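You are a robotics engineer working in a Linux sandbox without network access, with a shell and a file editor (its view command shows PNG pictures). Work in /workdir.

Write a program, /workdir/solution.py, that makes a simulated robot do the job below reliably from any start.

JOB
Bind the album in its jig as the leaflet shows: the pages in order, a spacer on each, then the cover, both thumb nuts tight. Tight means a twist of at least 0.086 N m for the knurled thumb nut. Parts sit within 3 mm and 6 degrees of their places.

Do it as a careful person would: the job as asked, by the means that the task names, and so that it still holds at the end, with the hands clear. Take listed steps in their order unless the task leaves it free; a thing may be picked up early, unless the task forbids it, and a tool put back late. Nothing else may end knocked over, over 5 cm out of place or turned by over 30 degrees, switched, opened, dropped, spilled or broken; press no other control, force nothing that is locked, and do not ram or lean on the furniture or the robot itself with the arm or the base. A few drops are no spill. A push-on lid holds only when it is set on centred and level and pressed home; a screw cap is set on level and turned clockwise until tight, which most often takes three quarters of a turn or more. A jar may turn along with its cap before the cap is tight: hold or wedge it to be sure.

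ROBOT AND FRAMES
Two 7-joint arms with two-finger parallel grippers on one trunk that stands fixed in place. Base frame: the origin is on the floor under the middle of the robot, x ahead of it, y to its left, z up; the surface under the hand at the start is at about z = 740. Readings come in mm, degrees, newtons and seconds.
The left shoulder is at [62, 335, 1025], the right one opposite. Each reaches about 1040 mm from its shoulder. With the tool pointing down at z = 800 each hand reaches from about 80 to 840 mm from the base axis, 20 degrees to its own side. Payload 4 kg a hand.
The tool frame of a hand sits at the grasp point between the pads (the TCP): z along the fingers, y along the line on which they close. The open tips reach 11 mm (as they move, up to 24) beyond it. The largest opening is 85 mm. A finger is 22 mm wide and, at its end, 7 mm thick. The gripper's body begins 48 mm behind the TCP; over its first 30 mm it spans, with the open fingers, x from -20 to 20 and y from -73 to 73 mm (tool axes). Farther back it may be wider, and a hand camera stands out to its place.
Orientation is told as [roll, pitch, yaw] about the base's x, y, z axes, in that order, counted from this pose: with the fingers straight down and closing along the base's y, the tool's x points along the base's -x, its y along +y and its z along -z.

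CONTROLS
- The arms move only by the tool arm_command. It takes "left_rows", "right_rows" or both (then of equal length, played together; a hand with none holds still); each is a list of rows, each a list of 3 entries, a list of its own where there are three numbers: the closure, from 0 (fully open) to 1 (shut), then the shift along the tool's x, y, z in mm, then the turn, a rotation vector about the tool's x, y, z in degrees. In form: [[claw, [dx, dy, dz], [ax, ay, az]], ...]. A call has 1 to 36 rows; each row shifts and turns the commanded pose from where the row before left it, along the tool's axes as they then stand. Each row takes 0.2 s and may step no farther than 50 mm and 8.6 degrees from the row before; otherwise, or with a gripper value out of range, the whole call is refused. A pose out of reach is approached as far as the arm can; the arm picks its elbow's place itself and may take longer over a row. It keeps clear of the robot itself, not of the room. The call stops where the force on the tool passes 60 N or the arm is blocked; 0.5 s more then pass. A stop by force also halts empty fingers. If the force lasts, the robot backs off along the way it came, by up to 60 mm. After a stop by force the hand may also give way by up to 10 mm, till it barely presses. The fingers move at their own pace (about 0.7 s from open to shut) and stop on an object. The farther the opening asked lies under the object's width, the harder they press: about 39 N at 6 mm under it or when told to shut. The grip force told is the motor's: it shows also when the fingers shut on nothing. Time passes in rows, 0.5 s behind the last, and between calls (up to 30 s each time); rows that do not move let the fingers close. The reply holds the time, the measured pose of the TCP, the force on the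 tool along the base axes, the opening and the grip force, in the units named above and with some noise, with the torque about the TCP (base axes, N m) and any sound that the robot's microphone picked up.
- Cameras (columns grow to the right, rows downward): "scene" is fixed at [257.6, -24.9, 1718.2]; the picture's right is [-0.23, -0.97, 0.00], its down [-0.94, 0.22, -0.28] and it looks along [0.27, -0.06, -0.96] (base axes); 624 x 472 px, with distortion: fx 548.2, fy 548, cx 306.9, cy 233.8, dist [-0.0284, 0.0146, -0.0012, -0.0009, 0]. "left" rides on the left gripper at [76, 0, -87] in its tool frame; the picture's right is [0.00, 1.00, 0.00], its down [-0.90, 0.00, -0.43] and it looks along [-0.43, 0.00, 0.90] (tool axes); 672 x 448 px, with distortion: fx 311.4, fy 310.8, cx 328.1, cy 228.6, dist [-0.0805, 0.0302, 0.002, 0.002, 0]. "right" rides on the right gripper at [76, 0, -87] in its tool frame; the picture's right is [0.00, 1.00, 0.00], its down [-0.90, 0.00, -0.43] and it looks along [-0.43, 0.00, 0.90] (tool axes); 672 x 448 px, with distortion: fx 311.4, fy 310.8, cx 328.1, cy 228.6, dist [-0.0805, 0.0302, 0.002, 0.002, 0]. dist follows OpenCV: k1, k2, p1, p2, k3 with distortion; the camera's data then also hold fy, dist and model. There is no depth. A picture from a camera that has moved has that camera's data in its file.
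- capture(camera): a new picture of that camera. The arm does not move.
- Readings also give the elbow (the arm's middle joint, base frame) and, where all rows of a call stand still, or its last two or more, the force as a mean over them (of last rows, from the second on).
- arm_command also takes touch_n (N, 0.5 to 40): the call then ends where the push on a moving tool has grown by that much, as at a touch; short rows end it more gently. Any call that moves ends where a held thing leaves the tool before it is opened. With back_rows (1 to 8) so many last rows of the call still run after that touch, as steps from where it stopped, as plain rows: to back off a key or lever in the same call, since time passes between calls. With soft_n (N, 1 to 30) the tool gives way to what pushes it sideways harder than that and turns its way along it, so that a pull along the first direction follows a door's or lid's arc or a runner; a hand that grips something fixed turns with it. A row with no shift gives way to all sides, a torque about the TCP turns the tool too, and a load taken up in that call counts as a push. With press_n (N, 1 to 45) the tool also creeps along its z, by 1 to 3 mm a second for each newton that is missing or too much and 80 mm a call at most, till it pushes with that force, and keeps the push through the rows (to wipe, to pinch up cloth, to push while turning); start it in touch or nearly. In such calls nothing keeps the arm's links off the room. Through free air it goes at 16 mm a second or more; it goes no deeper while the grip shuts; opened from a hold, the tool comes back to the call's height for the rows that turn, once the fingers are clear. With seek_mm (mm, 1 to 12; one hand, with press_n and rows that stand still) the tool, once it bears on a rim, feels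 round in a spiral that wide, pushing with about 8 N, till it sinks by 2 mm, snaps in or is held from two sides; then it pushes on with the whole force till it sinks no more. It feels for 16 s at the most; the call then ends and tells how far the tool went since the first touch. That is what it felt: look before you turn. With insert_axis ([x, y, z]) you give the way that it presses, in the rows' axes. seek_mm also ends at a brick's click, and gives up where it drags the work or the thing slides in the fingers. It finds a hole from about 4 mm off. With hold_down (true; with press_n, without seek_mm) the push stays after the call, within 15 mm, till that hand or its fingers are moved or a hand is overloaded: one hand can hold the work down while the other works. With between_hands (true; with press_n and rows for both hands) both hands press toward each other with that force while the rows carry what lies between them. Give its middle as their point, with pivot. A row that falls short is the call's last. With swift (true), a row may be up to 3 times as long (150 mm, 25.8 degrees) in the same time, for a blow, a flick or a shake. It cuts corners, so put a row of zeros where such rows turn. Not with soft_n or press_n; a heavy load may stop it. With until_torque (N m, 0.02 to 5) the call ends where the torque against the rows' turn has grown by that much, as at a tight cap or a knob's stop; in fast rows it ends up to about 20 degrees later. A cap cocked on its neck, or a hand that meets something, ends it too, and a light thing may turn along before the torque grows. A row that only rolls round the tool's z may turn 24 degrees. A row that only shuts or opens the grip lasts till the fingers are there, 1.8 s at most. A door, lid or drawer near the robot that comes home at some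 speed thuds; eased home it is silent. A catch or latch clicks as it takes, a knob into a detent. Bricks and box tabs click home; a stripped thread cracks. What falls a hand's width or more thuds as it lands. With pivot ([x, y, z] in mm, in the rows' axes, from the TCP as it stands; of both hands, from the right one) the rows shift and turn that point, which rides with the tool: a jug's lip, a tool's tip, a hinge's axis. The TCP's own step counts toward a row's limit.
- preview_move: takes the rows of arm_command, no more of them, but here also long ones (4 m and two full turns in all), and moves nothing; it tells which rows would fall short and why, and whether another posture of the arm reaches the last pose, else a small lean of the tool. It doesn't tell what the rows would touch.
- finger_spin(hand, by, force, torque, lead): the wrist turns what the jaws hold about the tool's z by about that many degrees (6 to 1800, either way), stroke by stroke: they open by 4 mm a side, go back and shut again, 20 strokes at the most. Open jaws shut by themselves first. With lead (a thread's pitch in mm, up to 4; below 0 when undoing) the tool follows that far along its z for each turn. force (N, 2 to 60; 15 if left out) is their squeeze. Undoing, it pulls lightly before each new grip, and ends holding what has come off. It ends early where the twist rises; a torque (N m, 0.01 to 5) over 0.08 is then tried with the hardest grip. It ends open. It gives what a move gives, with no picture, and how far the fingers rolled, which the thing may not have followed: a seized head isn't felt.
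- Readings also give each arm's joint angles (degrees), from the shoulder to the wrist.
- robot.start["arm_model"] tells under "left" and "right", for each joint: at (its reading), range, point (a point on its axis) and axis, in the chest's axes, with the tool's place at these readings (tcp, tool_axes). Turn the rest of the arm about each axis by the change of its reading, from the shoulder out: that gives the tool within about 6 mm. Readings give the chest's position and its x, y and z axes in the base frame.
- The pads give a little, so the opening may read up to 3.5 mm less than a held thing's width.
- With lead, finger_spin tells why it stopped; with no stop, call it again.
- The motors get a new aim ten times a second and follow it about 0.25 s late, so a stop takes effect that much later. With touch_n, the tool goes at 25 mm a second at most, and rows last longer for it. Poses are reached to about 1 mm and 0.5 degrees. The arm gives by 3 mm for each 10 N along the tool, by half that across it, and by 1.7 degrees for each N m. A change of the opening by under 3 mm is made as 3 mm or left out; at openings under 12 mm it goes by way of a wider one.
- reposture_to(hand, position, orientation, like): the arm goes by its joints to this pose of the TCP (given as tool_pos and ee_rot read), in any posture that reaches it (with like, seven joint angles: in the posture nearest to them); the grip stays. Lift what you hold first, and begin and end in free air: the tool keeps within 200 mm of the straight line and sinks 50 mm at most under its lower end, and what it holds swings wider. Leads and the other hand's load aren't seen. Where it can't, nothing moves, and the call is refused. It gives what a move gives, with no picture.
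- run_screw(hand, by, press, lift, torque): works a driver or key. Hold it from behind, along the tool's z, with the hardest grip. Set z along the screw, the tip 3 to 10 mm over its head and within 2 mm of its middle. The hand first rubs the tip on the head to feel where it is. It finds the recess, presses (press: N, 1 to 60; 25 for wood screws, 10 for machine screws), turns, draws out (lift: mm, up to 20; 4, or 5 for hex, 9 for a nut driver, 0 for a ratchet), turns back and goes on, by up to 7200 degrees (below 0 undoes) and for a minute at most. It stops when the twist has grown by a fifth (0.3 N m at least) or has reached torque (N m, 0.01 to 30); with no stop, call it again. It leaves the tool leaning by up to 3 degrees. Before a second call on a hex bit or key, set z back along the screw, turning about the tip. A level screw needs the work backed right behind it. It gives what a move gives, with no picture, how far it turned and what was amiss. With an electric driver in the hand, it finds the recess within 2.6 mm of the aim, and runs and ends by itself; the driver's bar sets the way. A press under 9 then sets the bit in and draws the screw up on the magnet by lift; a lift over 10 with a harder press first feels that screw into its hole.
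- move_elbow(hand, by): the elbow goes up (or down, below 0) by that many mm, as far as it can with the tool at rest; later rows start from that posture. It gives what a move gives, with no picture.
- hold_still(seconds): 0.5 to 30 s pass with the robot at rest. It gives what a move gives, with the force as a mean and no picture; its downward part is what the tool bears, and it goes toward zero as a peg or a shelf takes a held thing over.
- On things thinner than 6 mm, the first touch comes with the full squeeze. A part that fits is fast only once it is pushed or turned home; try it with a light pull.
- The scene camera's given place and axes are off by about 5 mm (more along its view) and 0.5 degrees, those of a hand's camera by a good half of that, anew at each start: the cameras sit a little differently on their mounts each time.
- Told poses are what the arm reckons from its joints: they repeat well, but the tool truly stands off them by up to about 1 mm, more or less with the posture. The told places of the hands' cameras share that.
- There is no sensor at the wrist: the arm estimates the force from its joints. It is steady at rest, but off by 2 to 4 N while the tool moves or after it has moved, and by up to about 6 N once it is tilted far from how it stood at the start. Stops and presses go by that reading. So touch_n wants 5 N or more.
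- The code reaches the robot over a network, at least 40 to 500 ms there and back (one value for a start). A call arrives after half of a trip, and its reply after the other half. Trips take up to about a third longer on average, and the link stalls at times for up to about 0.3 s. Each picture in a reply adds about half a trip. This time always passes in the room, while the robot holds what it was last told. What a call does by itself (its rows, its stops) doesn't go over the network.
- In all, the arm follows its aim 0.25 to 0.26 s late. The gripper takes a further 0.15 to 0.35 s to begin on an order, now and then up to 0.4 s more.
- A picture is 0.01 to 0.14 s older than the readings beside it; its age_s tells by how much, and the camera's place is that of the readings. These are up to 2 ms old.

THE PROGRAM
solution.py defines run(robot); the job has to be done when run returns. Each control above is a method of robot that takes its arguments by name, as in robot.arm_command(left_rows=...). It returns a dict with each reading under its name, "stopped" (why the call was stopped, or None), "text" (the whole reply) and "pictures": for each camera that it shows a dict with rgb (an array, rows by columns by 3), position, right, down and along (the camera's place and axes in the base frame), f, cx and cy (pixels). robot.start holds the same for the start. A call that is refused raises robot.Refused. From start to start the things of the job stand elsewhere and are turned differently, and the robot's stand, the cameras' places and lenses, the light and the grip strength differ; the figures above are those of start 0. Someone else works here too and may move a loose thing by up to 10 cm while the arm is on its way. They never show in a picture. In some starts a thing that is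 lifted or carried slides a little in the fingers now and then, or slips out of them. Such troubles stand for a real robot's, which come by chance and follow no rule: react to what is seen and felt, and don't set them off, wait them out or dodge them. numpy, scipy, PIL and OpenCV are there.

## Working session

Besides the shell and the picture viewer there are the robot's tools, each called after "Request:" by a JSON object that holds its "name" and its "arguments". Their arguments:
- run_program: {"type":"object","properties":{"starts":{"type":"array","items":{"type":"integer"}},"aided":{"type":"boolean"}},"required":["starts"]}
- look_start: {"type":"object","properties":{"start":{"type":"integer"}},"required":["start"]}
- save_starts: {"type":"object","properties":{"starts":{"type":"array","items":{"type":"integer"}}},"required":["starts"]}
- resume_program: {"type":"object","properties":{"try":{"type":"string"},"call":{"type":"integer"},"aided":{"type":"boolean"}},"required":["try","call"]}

Start 0 reads:
t: 0.0
left_tool_pos: [450.8, 91.3, 1091.0]
left_ee_rot: [0.0, 0.0, 0.1]
left_ft_force: [0.0, 0.0, 0.0]
left_moment: [0.0, 0.0, 0.0]
left_width: 85.3
left_grip_force: 0.0
left_joint angles: [16.2, 21.9, -23.5, 72.8, 8.6, 87.0, 141.2]
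left_elbow: [210.1, 293.0, 1416.0]
right_tool_pos: [546.9, -376.0, 1018.7]
right_ee_rot: [0.0, -0.1, 0.1]
right_ft_force: [0.0, 0.0, 0.0]
right_moment: [0.0, 0.0, 0.0]
right_width: 85.3
right_grip_force: 0.1
right_joint angles: [25.0, 31.6, 52.0, 79.3, -24.7, 80.8, -153.3]
right_elbow: [267.0, -241.9, 1381.0]
chest position: [-0.2, -0.1, 1024.8]
chest axes: [[1.0, 0.0004, 0.0], [-0.0004, 1.0, 0.0], [0.0, 0.0, 1.0]]
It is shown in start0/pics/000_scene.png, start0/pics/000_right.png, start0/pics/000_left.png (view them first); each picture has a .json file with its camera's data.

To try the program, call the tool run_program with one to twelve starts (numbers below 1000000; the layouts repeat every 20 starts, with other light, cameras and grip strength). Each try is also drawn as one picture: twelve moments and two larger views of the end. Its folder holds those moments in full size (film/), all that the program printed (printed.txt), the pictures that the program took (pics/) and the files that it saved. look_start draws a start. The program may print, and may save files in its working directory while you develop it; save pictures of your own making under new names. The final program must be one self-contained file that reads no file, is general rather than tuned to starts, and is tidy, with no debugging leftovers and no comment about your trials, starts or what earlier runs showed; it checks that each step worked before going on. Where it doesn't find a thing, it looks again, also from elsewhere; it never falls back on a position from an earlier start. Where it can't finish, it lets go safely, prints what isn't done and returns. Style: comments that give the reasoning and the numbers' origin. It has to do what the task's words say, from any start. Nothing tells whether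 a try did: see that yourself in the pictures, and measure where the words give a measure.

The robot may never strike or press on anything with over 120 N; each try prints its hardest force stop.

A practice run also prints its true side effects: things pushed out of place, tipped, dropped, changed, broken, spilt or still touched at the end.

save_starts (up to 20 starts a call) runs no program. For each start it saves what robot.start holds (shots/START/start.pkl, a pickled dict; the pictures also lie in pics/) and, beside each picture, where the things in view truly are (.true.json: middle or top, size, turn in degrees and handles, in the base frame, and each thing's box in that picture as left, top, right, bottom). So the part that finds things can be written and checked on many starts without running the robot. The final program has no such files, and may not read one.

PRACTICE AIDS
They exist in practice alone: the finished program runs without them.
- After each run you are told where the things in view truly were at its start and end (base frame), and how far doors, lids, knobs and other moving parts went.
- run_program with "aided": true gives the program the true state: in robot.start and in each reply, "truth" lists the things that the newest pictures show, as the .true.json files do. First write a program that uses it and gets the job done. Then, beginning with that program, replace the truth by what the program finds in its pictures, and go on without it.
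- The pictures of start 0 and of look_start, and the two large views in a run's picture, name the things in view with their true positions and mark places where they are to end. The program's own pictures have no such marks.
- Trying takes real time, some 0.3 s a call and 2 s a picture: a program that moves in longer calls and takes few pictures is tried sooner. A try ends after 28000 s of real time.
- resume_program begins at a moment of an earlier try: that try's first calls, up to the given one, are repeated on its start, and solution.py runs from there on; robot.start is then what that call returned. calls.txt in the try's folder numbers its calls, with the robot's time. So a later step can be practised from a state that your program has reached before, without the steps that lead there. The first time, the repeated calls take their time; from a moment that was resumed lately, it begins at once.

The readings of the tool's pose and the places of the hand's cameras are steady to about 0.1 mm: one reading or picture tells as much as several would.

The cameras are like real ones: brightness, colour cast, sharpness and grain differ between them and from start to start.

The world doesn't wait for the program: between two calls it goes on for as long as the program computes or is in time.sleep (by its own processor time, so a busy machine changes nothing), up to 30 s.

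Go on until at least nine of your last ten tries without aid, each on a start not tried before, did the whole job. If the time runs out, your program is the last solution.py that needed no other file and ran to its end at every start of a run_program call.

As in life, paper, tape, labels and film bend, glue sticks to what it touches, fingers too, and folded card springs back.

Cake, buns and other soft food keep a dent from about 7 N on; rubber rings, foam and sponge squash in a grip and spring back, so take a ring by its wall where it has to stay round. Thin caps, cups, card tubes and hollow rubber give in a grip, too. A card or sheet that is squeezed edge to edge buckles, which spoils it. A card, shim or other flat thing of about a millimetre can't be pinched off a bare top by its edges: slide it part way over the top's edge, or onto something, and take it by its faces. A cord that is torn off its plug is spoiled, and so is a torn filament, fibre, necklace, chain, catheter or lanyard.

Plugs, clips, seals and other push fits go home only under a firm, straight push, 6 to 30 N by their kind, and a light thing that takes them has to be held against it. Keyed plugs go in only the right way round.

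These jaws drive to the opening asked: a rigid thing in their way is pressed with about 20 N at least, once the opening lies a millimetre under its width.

```bash
cd /workdir; ls -laR . | head -50; cat start0/pics/*.json; nproc; python3 -V
```

```text
.:
total 16
drwxr-xr-x  4 agent agent 4096 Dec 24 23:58 .
drwxr-xr-x 22 root  root  4096 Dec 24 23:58 ..
drwxr-xr-x  2 agent agent 4096 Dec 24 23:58 pics
drwxr-xr-x  3 agent agent 4096 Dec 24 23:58 start0

./pics:
total 8
drwxr-xr-x 2 agent agent 4096 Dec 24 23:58 .
drwxr-xr-x 4 agent agent 4096 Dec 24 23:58 ..

./start0:
total 12
drwxr-xr-x 3 agent agent 4096 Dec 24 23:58 .
drwxr-xr-x 4 agent agent 4096 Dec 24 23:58 ..
drwxr-xr-x 2 agent agent 4096 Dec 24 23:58 pics

./start0/pics:
total 1344
drwxr-xr-x 2 agent agent   4096 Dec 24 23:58 .
drwxr-xr-x 3 agent agent   4096 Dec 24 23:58 ..
-rw-r--r-- 1 agent agent    266 Jan  1  1970 000_left.json
-rw-r--r-- 1 agent agent 465377 Jan  1  1970 000_left.png
-rw-r--r-- 1 agent agent    267 Jan  1  1970 000_right.json
-rw-r--r-- 1 agent agent 443177 Jan  1  1970 000_right.png
-rw-r--r-- 1 agent agent    277 Jan  1  1970 000_scene.json
-rw-r--r-- 1 agent agent 441344 Jan  1  1970 000_scene.png
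{"position": [374.8, 91.2, 1177.7], "right": [-0.0017, 1.0, 0.0026], "down": [0.9023, 0.0005, 0.431], "along": [0.431, 0.0031, -0.9023], "f": 311.4, "cx": 328.1, "cy": 228.6, "fy": 310.8, "dist": [-0.0805, 0.0302, 0.002, 0.002, 0], "model": "radial", "age_s": 0.096}{"position": [470.8, -375.9, 1105.4], "right": [-0.0015, 1.0, 0.0019], "down": [0.902, 0.0005, 0.4318], "along": [0.4318, 0.0024, -0.902], "f": 311.4, "cx": 328.1, "cy": 228.6, "fy": 310.8, "dist": [-0.0805, 0.0302, 0.002, 0.002, 0], "model": "radial", "age_s": 0.09}{"position": [257.6, -24.9, 1718.2], "right": [-0.2278, -0.9737, 0.0], "down": [-0.9351, 0.2187, -0.2788], "along": [0.2715, -0.0635, -0.9604], "f": 548.2, "cx": 306.9, "cy": 233.8, "fy": 548.0, "dist": [-0.0284, 0.0146, -0.0012, -0.0009, 0], "model": "radial", "age_s": 0.097}2
Python 3.13.15
```

View /workdir/start0/pics/000_scene.png

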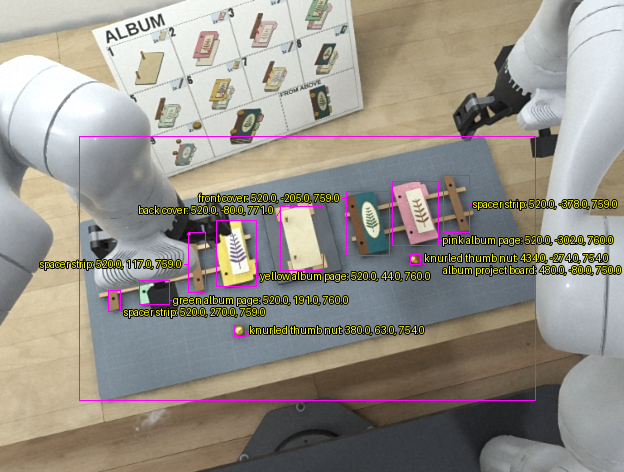

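View /workdir/start0/pics/000_right.png

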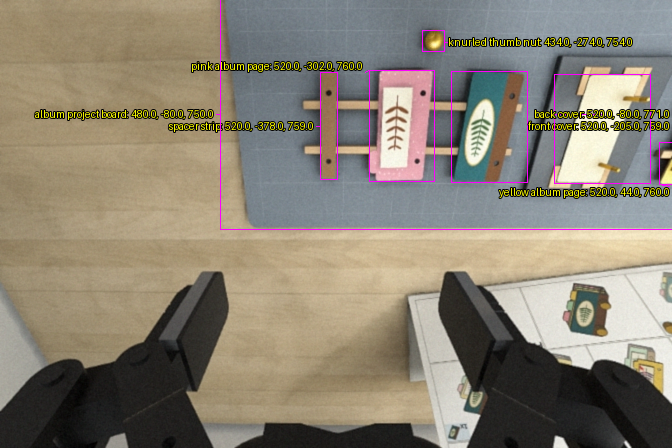

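View /workdir/start0/pics/000_left.png

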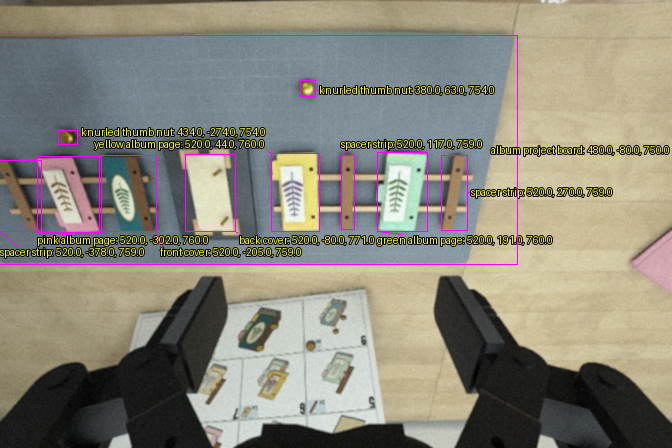

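Request:
{"name": "save_starts", "arguments": {"starts": [0,1,2,3,4,5,6,7,8,9,10,11,12,13,14,15,16,17,18,19]}}

```text
shots/0: start.pkl, pics/000_scene.true.json, pics/000_right.true.json, pics/000_left.true.json
shots/1: start.pkl, pics/000_scene.true.json, pics/000_right.true.json, pics/000_left.true.json
shots/2: start.pkl, pics/000_scene.true.json, pics/000_right.true.json, pics/000_left.true.json
shots/3: start.pkl, pics/000_scene.true.json, pics/000_right.true.json, pics/000_left.true.json
shots/4: start.pkl, pics/000_scene.true.json, pics/000_right.true.json, pics/000_left.true.json
shots/5: start.pkl, pics/000_scene.true.json, pics/000_right.true.json, pics/000_left.true.json
shots/6: start.pkl, pics/000_scene.true.json, pics/000_right.true.json, pics/000_left.true.json
shots/7: start.pkl, pics/000_scene.true.json, pics/000_right.true.json, pics/000_left.true.json
shots/8: start.pkl, pics/000_scene.true.json, pics/000_right.true.json, pics/000_left.true.json
shots/9: start.pkl, pics/000_scene.true.json, pics/000_right.true.json, pics/000_left.true.json
shots/10: start.pkl, pics/000_scene.true.json, pics/000_right.true.json, pics/000_left.true.json
shots/11: start.pkl, pics/000_scene.true.json, pics/000_right.true.json, pics/000_left.true.json
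shots/12: start.pkl, pics/000_scene.true.json, pics/000_right.true.json, pics/000_left.true.json
shots/13: start.pkl, pics/000_scene.true.json, pics/000_right.true.json, pics/000_left.true.json
shots/14: start.pkl, pics/000_scene.true.json, pics/000_right.true.json, pics/000_left.true.json
shots/15: start.pkl, pics/000_scene.true.json, pics/000_right.true.json, pics/000_left.true.json
shots/16: start.pkl, pics/000_scene.true.json, pics/000_right.true.json, pics/000_left.true.json
shots/17: start.pkl, pics/000_scene.true.json, pics/000_right.true.json, pics/000_left.true.json
shots/18: start.pkl, pics/000_scene.true.json, pics/000_right.true.json, pics/000_left.true.json
shots/19: start.pkl, pics/000_scene.true.json, pics/000_right.true.json, pics/000_left.true.json
```

```bash
cd /workdir; ls shots/0/pics; cat shots/0/pics/000_scene.true.json; echo; python3 -c "
import pickle
d=pickle.load(open('shots/0/start.pkl','rb'))
for k,v in d.items():
    if k!='pictures': print(k,v)
for k,v in d['pictures'].items(): print(k,{a:(b if a!='rgb' else b.shape) for a,b in v.items()})
"
python3 -c "
import cv2,numpy as np
for g in range(4):
    ims=[cv2.imread(f'shots/{i}/pics/000_scene.png') for i in range(g*6,min(20,g*6+6))]
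    ims=[cv2.resize(i,(624,472)) for i in ims]
    while len(ims)<6: ims.append(ims[0]*0)
    cv2.imwrite(f'/tmp/m{g}.png',np.vstack([np.hstack(ims[:3]),np.hstack(ims[3:])]))
"
```

```text
000_left.json
000_left.png
000_left.true.json
000_right.json
000_right.png
000_right.true.json
000_scene.json
000_scene.png
000_scene.true.json
{"time_s": 0.0, "things": [{"name": "pink album page", "centre": [520.0, -302.0, 760.0], "size": [62.0, 116.0, 5.0], "yaw": -88.0, "tilt": 0, "foot_top_z": [758.0, 763.0], "box": [392, 181, 438, 245]}, {"name": "spacer strip", "centre": [520.0, 117.0, 759.0], "size": [16.0, 112.0, 3.0], "yaw": -90.0, "tilt": 0, "foot_top_z": [758.0, 761.0], "box": [188, 232, 205, 292]}, {"name": "green album page", "centre": [520.0, 191.0, 760.0], "size": [62.0, 116.0, 5.0], "yaw": -92.0, "tilt": 0, "foot_top_z": [758.0, 763.0], "box": [139, 280, 169, 304]}, {"name": "spacer strip", "centre": [520.0, 270.0, 759.0], "size": [16.0, 112.0, 3.0], "yaw": -90.0, "tilt": 0, "foot_top_z": [758.0, 761.0], "box": [108, 290, 120, 311]}, {"name": "yellow album page", "centre": [520.0, 44.0, 760.0], "size": [62.0, 116.0, 5.0], "yaw": -89.0, "tilt": 0, "foot_top_z": [758.0, 763.0], "box": [216, 220, 256, 286]}, {"name": "spacer strip", "centre": [520.0, -378.0, 759.0], "size": [16.0, 112.0, 3.0], "yaw": -90.0, "tilt": 0, "foot_top_z": [758.0, 761.0], "box": [443, 175, 469, 232]}, {"name": "front cover", "centre": [520.0, -205.0, 759.0], "size": [54.0, 116.0, 3.0], "yaw": -91.0, "tilt": 0, "foot_top_z": [758.0, 761.0], "box": [346, 191, 389, 255]}, {"name": "knurled thumb nut", "centre": [380.0, 63.0, 754.0], "size": [18.0, 18.0, 12.0], "yaw": 29.0, "tilt": 0, "foot_top_z": [748.0, 760.0], "box": [234, 325, 245, 336]}, {"name": "knurled thumb nut", "centre": [434.0, -274.0,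 754.0], "size": [18.0, 18.0, 12.0], "yaw": 7.0, "tilt": 0, "foot_top_z": [748.0, 760.0], "box": [410, 254, 420, 264]}, {"name": "back cover", "centre": [520.0, -80.0, 771.0], "size": [54.0, 116.0, 29.0], "yaw": -90.0, "tilt": 0, "foot_top_z": [757.0, 786.0], "box": [280, 206, 323, 270]}, {"name": "album project board", "centre": [480.0, -80.0, 750.0], "size": [800.0, 330.0, 20.0], "yaw": -90.0, "tilt": 0, "foot_top_z": [740.0, 760.0], "box": [79, 136, 535, 400]}]}
stopped None
text t: 0.0
left_tool_pos: [450.8, 91.3, 1091.0]
left_ee_rot: [0.0, 0.0, 0.1]
left_ft_force: [0.0, 0.0, 0.0]
left_moment: [0.0, 0.0, 0.0]
left_width: 85.3
left_grip_force: 0.0
left_joint angles: [16.2, 21.9, -23.5, 72.8, 8.6, 87.0, 141.2]
left_elbow: [210.1, 293.0, 1416.0]
right_tool_pos: [546.9, -376.0, 1018.7]
right_ee_rot: [0.0, -0.1, 0.1]
right_ft_force: [0.0, 0.0, 0.0]
right_moment: [0.0, 0.0, 0.0]
right_width: 85.3
right_grip_force: 0.1
right_joint angles: [25.0, 31.6, 52.0, 79.3, -24.7, 80.8, -153.3]
right_elbow: [267.0, -241.9, 1381.0]
chest position: [-0.2, -0.1, 1024.8]
chest axes: [[1.0, 0.0004, 0.0], [-0.0004, 1.0, 0.0], [0.0, 0.0, 1.0]]
t 0.0
left_tool_pos [450.8, 91.3, 1091.0]
left_ee_rot [0.0, 0.0, 0.1]
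left_ft_force [0.0, 0.0, 0.0]
left_moment [0.0, 0.0, 0.0]
left_width 85.3
left_grip_force 0.0
left_joint angles [16.2, 21.9, -23.5, 72.8, 8.6, 87.0, 141.2]
left_elbow [210.1, 293.0, 1416.0]
right_tool_pos [546.9, -376.0, 1018.7]
right_ee_rot [0.0, -0.1, 0.1]
right_ft_force [0.0, 0.0, 0.0]
right_moment [0.0, 0.0, 0.0]
right_width 85.3
right_grip_force 0.1
right_joint angles [25.0, 31.6, 52.0, 79.3, -24.7, 80.8, -153.3]
right_elbow [267.0, -241.9, 1381.0]
chest position [-0.2, -0.1, 1024.8]
chest axes [[1.0, 0.0004, 0.0], [-0.0004, 1.0, 0.0], [0.0, 0.0, 1.0]]
arm_model {'left': {'at': [16.24, 21.89, -23.54, 72.84, 8.59, 86.98, 141.24], 'range': [[-175.0, 175.0], [-126.0, 126.0], [-175.0, 175.0], [2.0, 145.0], [-175.0, 175.0], [-117.0, 117.0], [-175.0, 175.0]], 'point': [[60.0, 330.0, -128.4], [61.5, 335.2, 0.0], [138.6, 319.4, 195.2], [210.0, 292.5, 391.4], [368.5, 157.4, 381.3], [450.9, 91.1, 375.7], [450.8, 91.0, 208.3]], 'axis': [[0.0, 0.0, -1.0], [0.2796, 0.9601, 0.0], [0.3579, -0.1042, 0.9279], [0.6122, 0.7766, -0.1489], [0.7793, -0.6245, -0.0528], [0.6254, 0.7803, 0.0003], [0.0001, 0.0003, -1.0]], 'slides': [False, False, False, False, False, False, False], 'tcp': [450.9, 91.0, 66.2], 'tool_axes': [[-1.0, -0.0009, -0.0001], [-0.0009, 1.0, 0.0003], [0.0001, 0.0003, -1.0]]}, 'right': {'at': [24.95, 31.56, 52.0, 79.31, -24.7, 80.83, -153.27], 'range': [[-175.0, 175.0], [-126.0, 126.0], [-175.0, 175.0], [2.0, 145.0], [-175.0, 175.0], [-117.0, 117.0], [-175.0, 175.0]], 'point': [[60.0, -330.0, -128.4], [62.3, -334.9, 0.0], [164.8, -294.2, 179.3], [266.8, -242.4, 355.9], [452.9, -329.5, 320.2], [546.4, -376.3, 303.5], [546.7, -376.2, 136.0]], 'axis': [[0.0, 0.0, 1.0], [-0.4218, 0.9067, 0.0], [-0.4745, -0.2208, -0.8521], [0.3491, 0.8415, -0.4124], [-0.8821, 0.4436, 0.1585],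 [0.4493, 0.8934, 0.0002], [-0.0009, 0.0002, 1.0]], 'slides': [False, False, False, False, False, False, False], 'tcp': [546.8, -376.2, -6.0], 'tool_axes': [[-1.0, -0.0005, -0.0009], [-0.0005, 1.0, -0.0002], [0.0009, -0.0002, -1.0]]}}
scene {'position': array([ 257.6,  -24.9, 1718.2]), 'right': array([-0.2278, -0.9737,  0.    ]), 'down': array([-0.9351,  0.2187, -0.2788]), 'along': array([ 0.2715, -0.0635, -0.9604]), 'f': 548.2, 'cx': 306.9, 'cy': 233.8, 'fy': 548.0, 'dist': array([-0.0284,  0.0146, -0.0012, -0.0009,  0.    ]), 'model': 'radial', 'age_s': 0.097, 'rgb': (472, 624, 3)}
right {'position': array([ 470.8, -375.9, 1105.4]), 'right': array([-0.0015,  1.    ,  0.0019]), 'down': array([9.020e-01, 5.000e-04, 4.318e-01]), 'along': array([ 0.4318,  0.0024, -0.902 ]), 'f': 311.4, 'cx': 328.1, 'cy': 228.6, 'fy': 310.8, 'dist': array([-0.0805,  0.0302,  0.002 ,  0.002 ,  0.    ]), 'model': 'radial', 'age_s': 0.09, 'rgb': (448, 672, 3)}
left {'position': array([ 374.8,   91.2, 1177.7]), 'right': array([-0.0017,  1.    ,  0.0026]), 'down': array([9.023e-01, 5.000e-04, 4.310e-01]), 'along': array([ 0.431 ,  0.0031, -0.9023]), 'f': 311.4, 'cx': 328.1, 'cy': 228.6, 'fy': 310.8, 'dist': array([-0.0805,  0.0302,  0.002 ,  0.002 ,  0.    ]), 'model': 'radial', 'age_s': 0.096, 'rgb': (448, 672, 3)}
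```

View /tmp/m0.png

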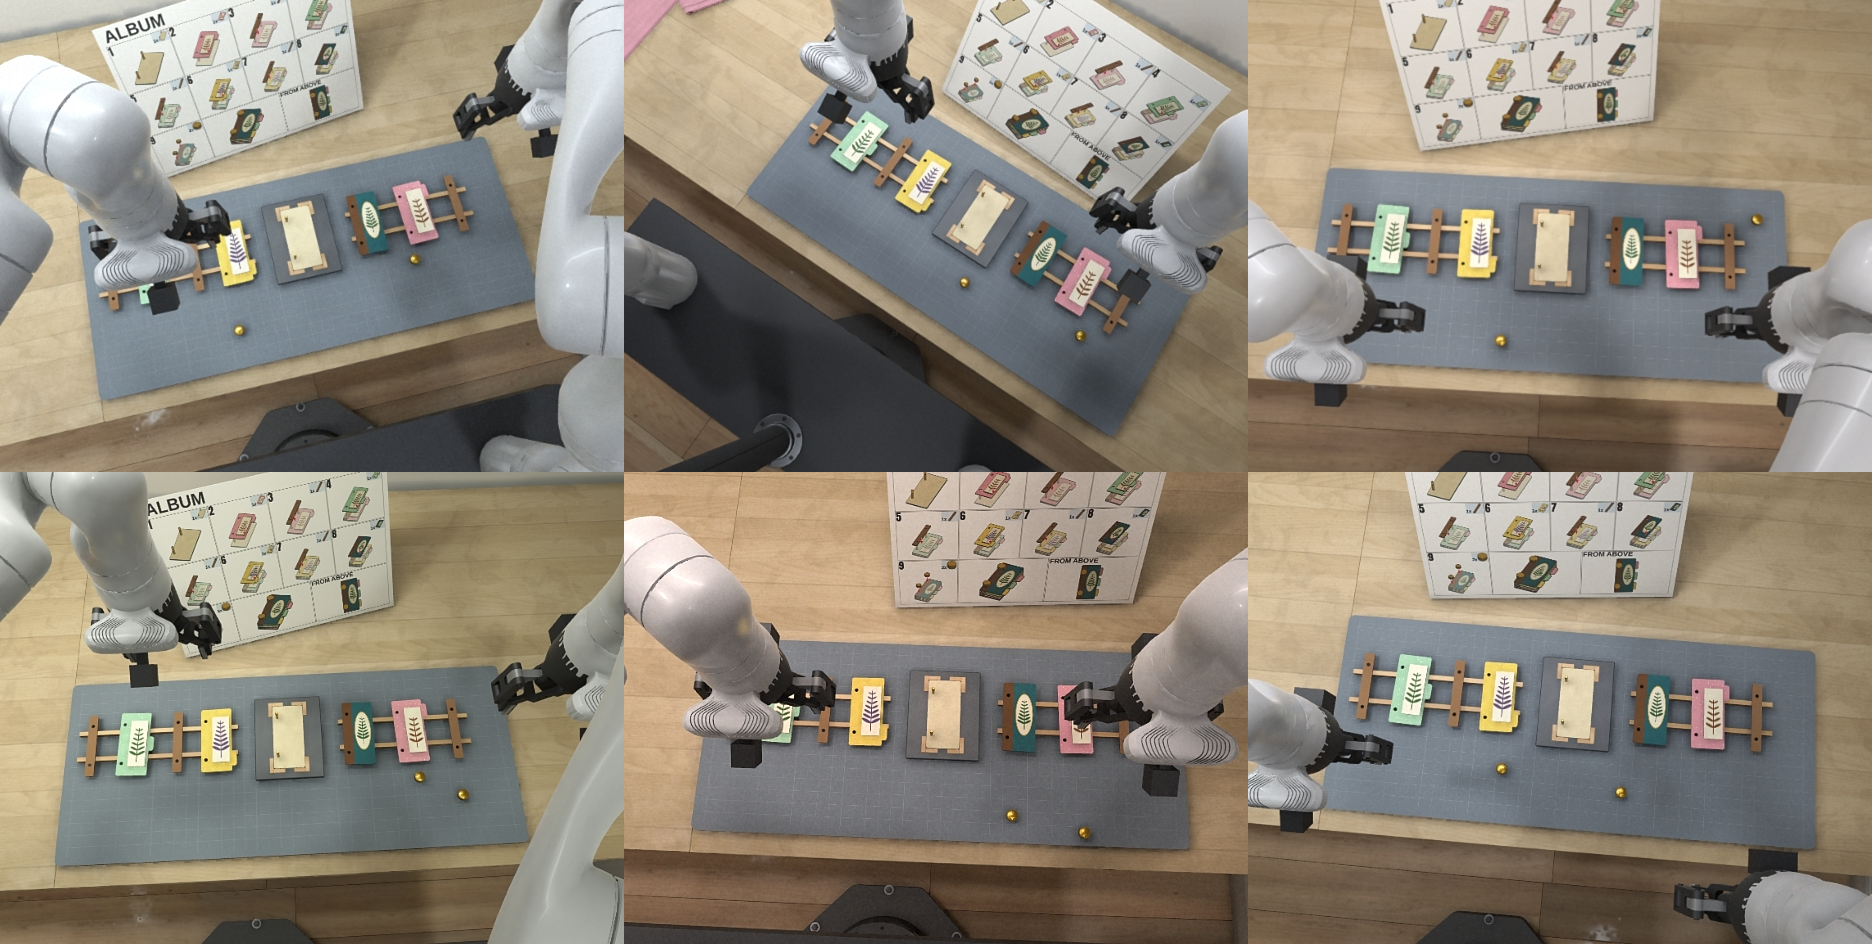

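View /tmp/m1.png

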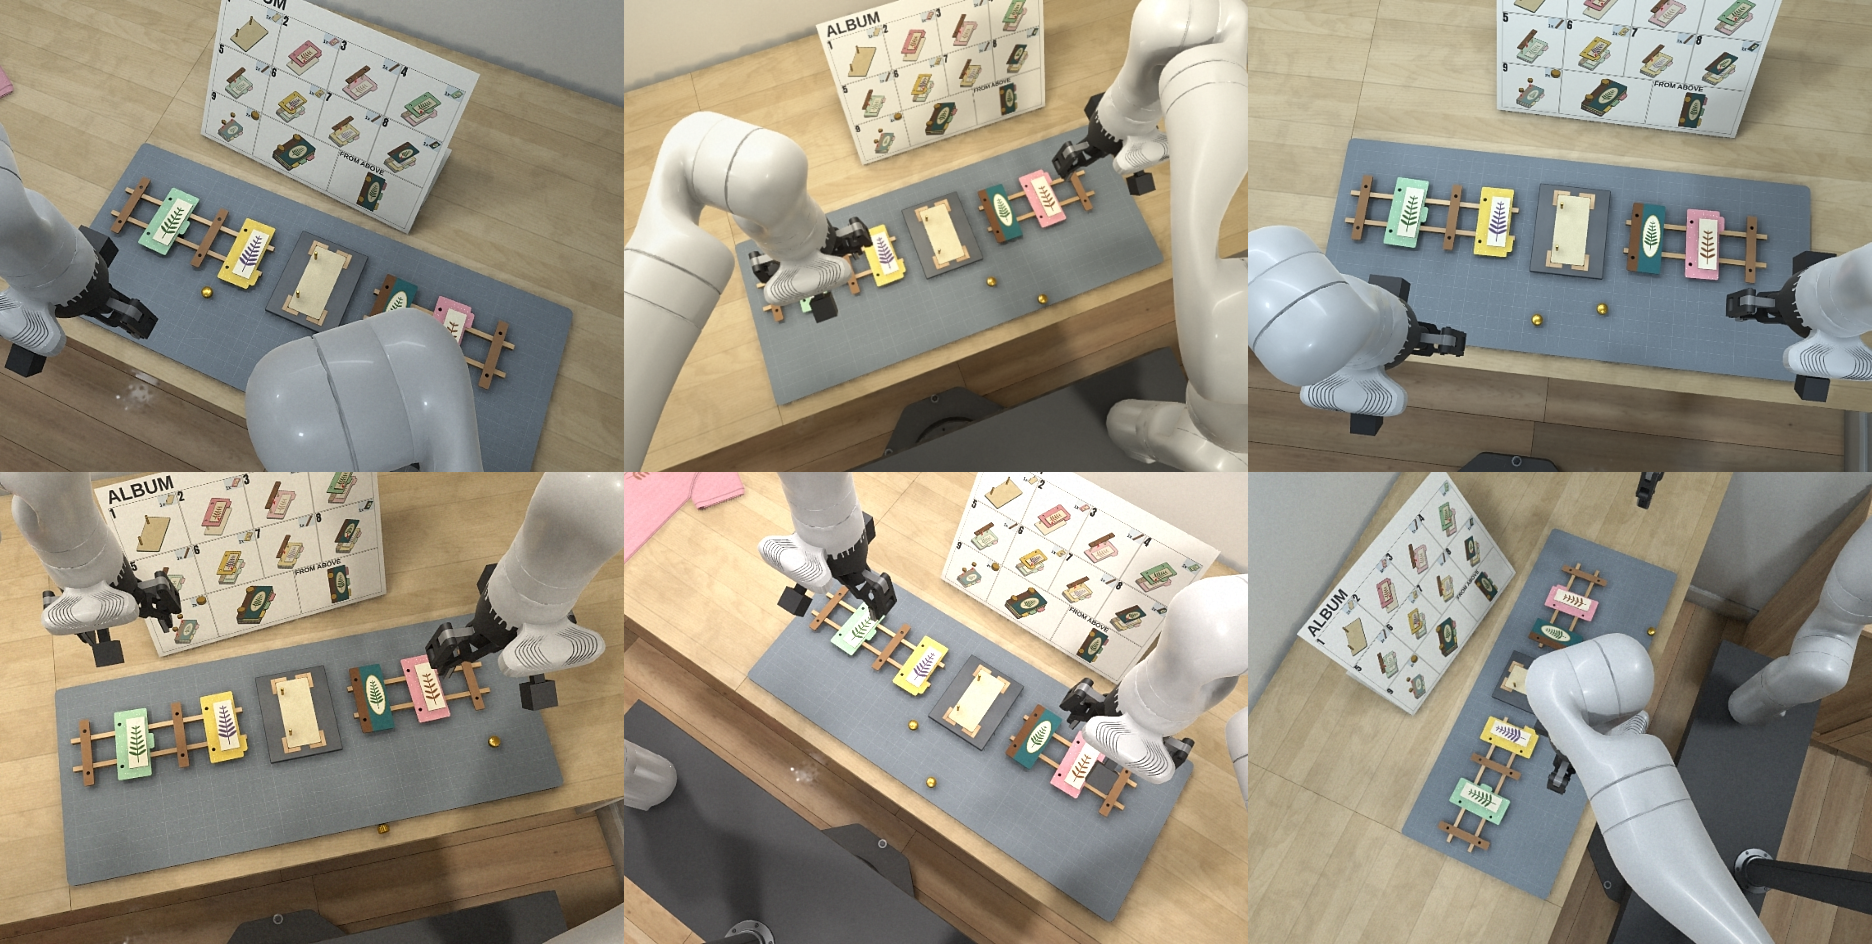

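View /tmp/m2.png

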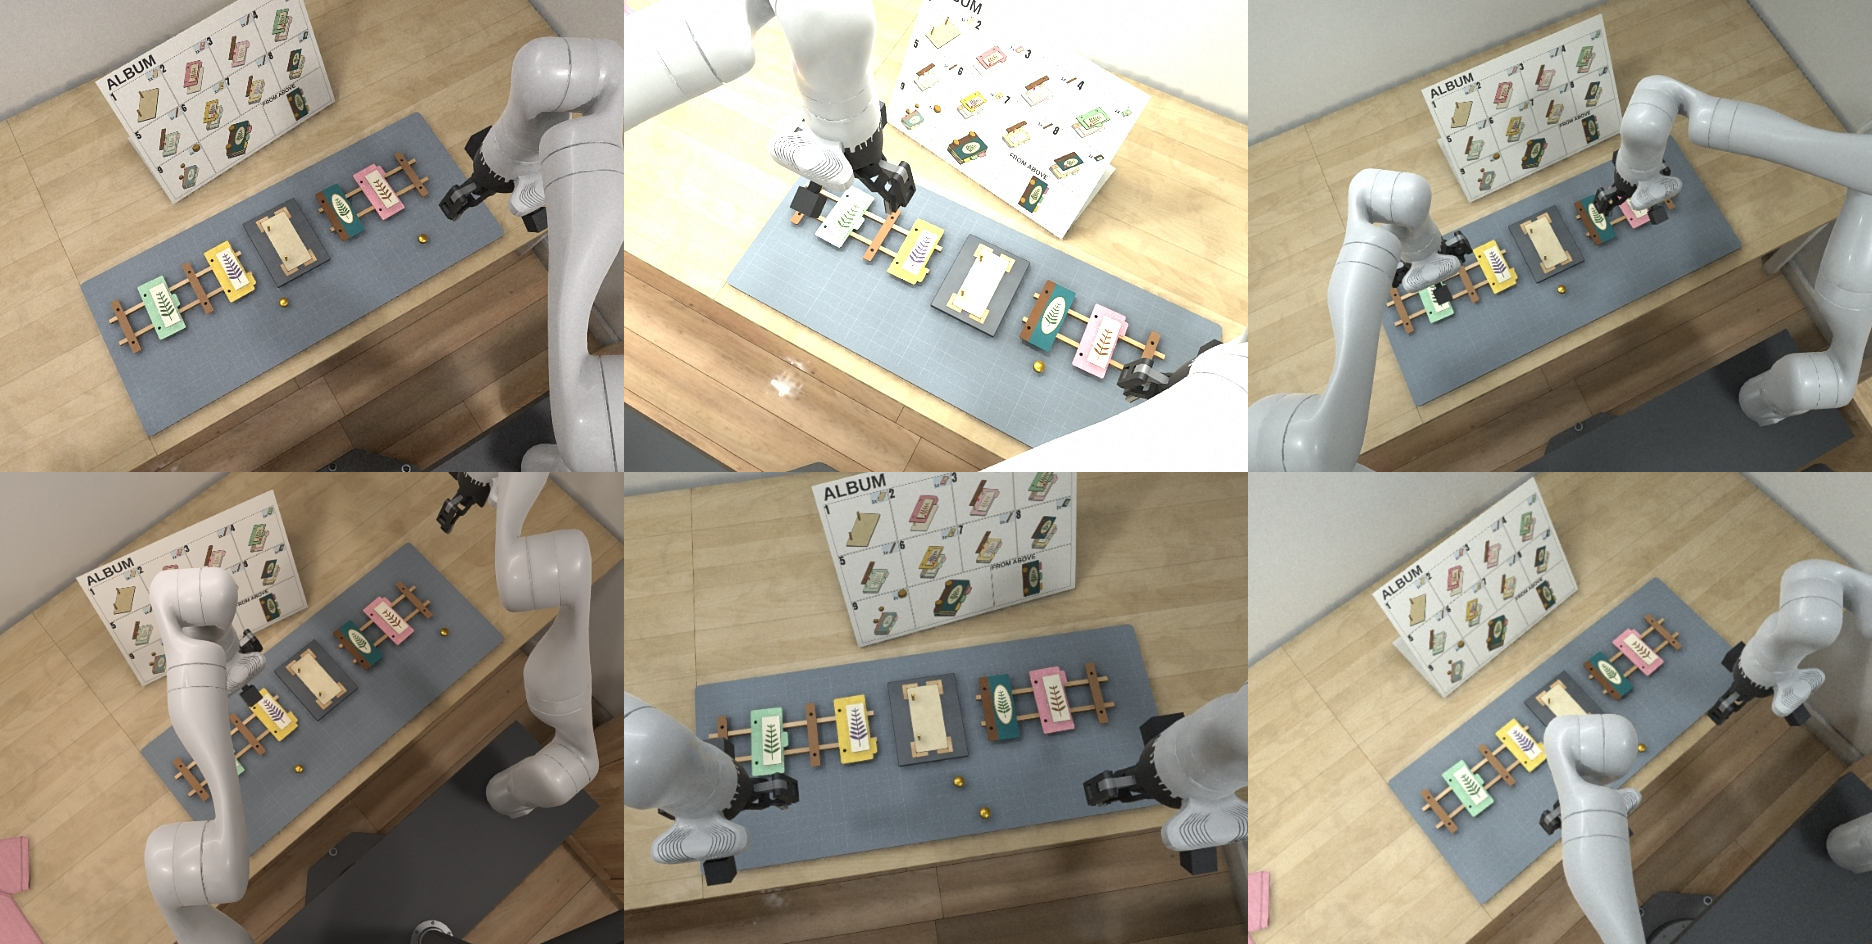

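```bash
cd /workdir; python3 -c "
import json,pickle,numpy as np
for s in range(20):
    T={}
    for c in ['scene','left','right']:
        for t in json.load(open(f'shots/{s}/pics/000_{c}.true.json'))['things']:
            T[(t['name'],tuple(t.get('centre',t.get('top',[0]))))]=t
    d=pickle.load(open(f'shots/{s}/start.pkl','rb'))
    print('---',s,d['left_tool_pos'],d['left_ee_rot'],d['right_tool_pos'],d['right_ee_rot'],d['chest position'],d['pictures']['scene']['position'],d['pictures']['scene']['f'],d['pictures']['left']['f'],d['pictures']['left']['rgb'].shape)
    b=[t for t in T.values() if t['name']=='album project board'][0]
    print('board',b['centre'],b['yaw'],b['size'])
    a=np.radians(b['yaw']+90);R=np.array([[np.cos(a),np.sin(a)],[-np.sin(a),np.cos(a)]])
    L=[]
    for t in T.values():
        if t is b: continue
        p=R@(np.array(t['centre'][:2])-b['centre'][:2])
        L.append((p[1],f\"{t['name'][:6]}({p[0]:.0f},{p[1]:.0f},{t['yaw']-b['yaw']:.0f})\"))
    print(' '.join(x[1] for x in sorted(L)))
"
```

```text
--- 0 [450.8, 91.3, 1091.0] [0.0, 0.0, 0.1] [546.9, -376.0, 1018.7] [0.0, -0.1, 0.1] [-0.2, -0.1, 1024.8] [ 257.6  -24.9 1718.2] 548.2 311.4 (448, 672, 3)
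board [480.0, -80.0, 750.0] -90.0 [800.0, 330.0, 20.0]
spacer(40,-298,0) pink a(40,-222,2) knurle(-46,-194,97) front (40,-125,-1) back c(40,0,0) yellow(40,124,1) knurle(-100,143,119) spacer(40,197,0) green (40,271,-2) spacer(40,350,0)
--- 1 [449.9, 95.8, 1069.7] [0.0, 0.0, 0.1] [463.9, -283.9, 1054.7] [0.0, 0.0, 0.0] [0.1, -0.2, 1025.1] [ 201.  -145.4 1725.8] 538.6 311.4 (448, 672, 3)
board [430.0, -80.0, 750.0] -90.0 [800.0, 330.0, 20.0]
spacer(40,-298,0) knurle(-46,-265,64) pink a(40,-222,2) front (40,-125,-1) knurle(-79,-41,217) album (302,-10,-4) back c(40,0,0) yellow(40,124,1) spacer(40,197,0) green (40,271,-2) spacer(40,350,0)
--- 2 [452.7, 81.2, 1026.7] [0.0, 0.0, 0.1] [465.1, -382.2, 1027.5] [0.0, 0.0, 0.1] [-0.1, -0.0, 1024.8] [ 377.2 -139.6 1753.7] 612.8 311.4 (448, 672, 3)
board [580.0, -130.0, 750.0] -90.0 [800.0, 330.0, 20.0]
knurle(108,-349,125) spacer(40,-298,0) pink a(40,-222,2) front (40,-125,-1) back c(40,0,0) knurle(-119,75,-82) yellow(40,124,1) spacer(40,197,0) green (40,271,-2) spacer(40,350,0)
--- 3 [543.3, 13.9, 1062.8] [0.0, 0.0, 0.0] [439.8, -446.8, 1081.9] [0.0, -0.1, 0.0] [-0.1, -0.2, 1024.9] [ 203.  -151.4 1707.3] 562.6 311.4 (448, 672, 3)
board [480.0, -130.0, 750.0] -90.0 [800.0, 330.0, 20.0]
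spacer(40,-298,0) knurle(-80,-297,188) knurle(-45,-226,-81) pink a(40,-222,2) front (40,-125,-1) back c(40,0,0) album (354,7,13) yellow(40,124,1) spacer(40,197,0) green (40,271,-2) spacer(40,350,0)
--- 4 [454.2, 69.5, 1038.5] [0.0, 0.0, 0.0] [435.4, -325.6, 1093.6] [0.1, -0.1, 0.0] [-0.0, 0.1, 1024.9] [ 263.5 -118.4 1745.9] 612.8 311.4 (448, 672, 3)
board [480.0, -130.0, 750.0] -90.0 [800.0, 330.0, 20.0]
spacer(40,-298,0) knurle(-145,-230,-82) pink a(40,-222,2) front (40,-125,-1) knurle(-122,-115,67) back c(40,0,0) yellow(40,124,1) spacer(40,197,0) green (40,271,-2) spacer(40,350,0)
--- 5 [533.7, 105.6, 1003.8] [0.0, -0.1, 0.1] [407.5, -359.9, 1085.3] [0.0, -0.1, 0.0] [-0.1, -0.2, 1025.0] [ 464.5 -171.6 1744.6] 612.8 311.4 (448, 672, 3)
board [630.0, -180.0, 750.0] -90.0 [800.0, 330.0, 20.0]
spacer(40,-298,0) pink a(40,-222,2) front (40,-125,-1) knurle(-100,-84,96) back c(40,0,0) knurle(-78,111,143) yellow(40,124,1) spacer(40,197,0) green (40,271,-2) spacer(40,350,0)
--- 6 [450.2, 93.8, 1034.2] [0.0, 0.0, 0.1] [413.6, -200.8, 1099.2] [0.0, 0.0, 0.1] [0.0, 0.0, 1024.7] [ 369.  -195.8 1710.3] 612.8 311.4 (448, 672, 3)
board [630.0, -80.0, 750.0] -90.0 [800.0, 330.0, 20.0]
spacer(40,-298,0) pink a(40,-222,2) knurle(-129,-157,49) front (40,-125,-1) back c(40,0,0) yellow(40,124,1) knurle(-47,158,-66) spacer(40,197,0) green (40,271,-2) spacer(40,350,0)
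--- 7 [453.9, 72.9, 1059.2] [0.0, 0.0, 0.1] [478.7, -359.6, 1003.3] [0.0, -0.1, 0.2] [0.0, -0.0, 1024.9] [ 251.3  -12.4 1725.4] 506.1 311.4 (448, 672, 3)
board [480.0, -130.0, 750.0] -90.0 [800.0, 330.0, 20.0]
spacer(40,-298,0) pink a(40,-222,2) knurle(-150,-137,-32) front (40,-125,-1) album (338,-107,0) knurle(-84,-57,151) back c(40,0,0) yellow(40,124,1) spacer(40,197,0) green (40,271,-2) spacer(40,350,0)
--- 8 [450.0, 94.4, 1029.9] [0.0, 0.0, 0.1] [527.9, -338.9, 1003.9] [0.0, -0.1, 0.0] [-0.1, 0.1, 1024.8] [ 420.9  -83.6 1728.8] 606.7 311.4 (448, 672, 3)
board [630.0, -80.0, 750.0] -90.0 [800.0, 330.0, 20.0]
spacer(40,-298,0) pink a(40,-222,2) front (40,-125,-1) knurle(-84,-64,82) back c(40,0,0) knurle(-113,38,-38) yellow(40,124,1) spacer(40,197,0) green (40,271,-2) spacer(40,350,0)
--- 9 [574.0, 70.6, 1035.8] [0.0, 0.0, 0.2] [429.7, -333.7, 1079.6] [0.0, -0.1, -0.1] [0.1, 0.0, 1024.8] [ 194.4  -77.8 1706.5] 605.5 311.4 (448, 672, 3)
board [480.0, -130.0, 750.0] -90.0 [800.0, 330.0, 20.0]
knurle(-73,-306,-74) spacer(40,-298,0) pink a(40,-222,2) front (40,-125,-1) knurle(-174,-95,4) back c(40,0,0) album (309,18,6) yellow(40,124,1) spacer(40,197,0) green (40,271,-2) spacer(40,350,0)
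--- 10 [446.5, 108.9, 1063.8] [0.0, 0.0, 0.1] [465.1, -281.0, 1060.7] [0.0, 0.0, 0.1] [-0.1, 0.1, 1024.9] [ 196.6 -196.5 1697. ] 531.1 311.4 (448, 672, 3)
board [480.0, -80.0, 750.0] -90.0 [800.0, 330.0, 20.0]
spacer(40,-298,0) pink a(40,-222,2) front (40,-125,-1) knurle(-136,-16,-51) back c(40,0,0) knurle(-66,72,173) yellow(40,124,1) spacer(40,197,0) green (40,271,-2) spacer(40,350,0)
--- 11 [374.1, -33.7, 1045.1] [0.0, 0.1, 0.0] [426.8, -509.5, 1072.8] [0.1, 0.0, 0.0] [0.1, 0.0, 1025.0] [ 354.7   84.2 1714.4] 453.7 311.4 (448, 672, 3)
board [480.0, -180.0, 750.0] -90.0 [800.0, 330.0, 20.0]
spacer(40,-298,0) knurle(-156,-228,66) pink a(40,-222,2) front (40,-125,-1) back c(40,0,0) yellow(40,124,1) knurle(-107,133,242) spacer(40,197,0) green (40,271,-2) spacer(40,350,0)
--- 12 [472.5, 562.8, 1027.7] [0.0, 0.0, 0.0] [489.1, -366.8, 1076.9] [0.0, -0.1, 0.1] [0.1, -0.0, 1024.8] [ 330.4   18.1 1862.6] 581.2 311.4 (448, 672, 3)
board [630.0, -130.0, 750.0] -90.0 [800.0, 330.0, 20.0]Traceback (most recent call last):
  File "<string>", line 17, in <module>
    L.append((p[1],f"{t['name'][:6]}({p[0]:.0f},{p[1]:.0f},{t['yaw']-b['yaw']:.0f})"))
                                                            ~^^^^^^^
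KeyError: 'yaw'
```

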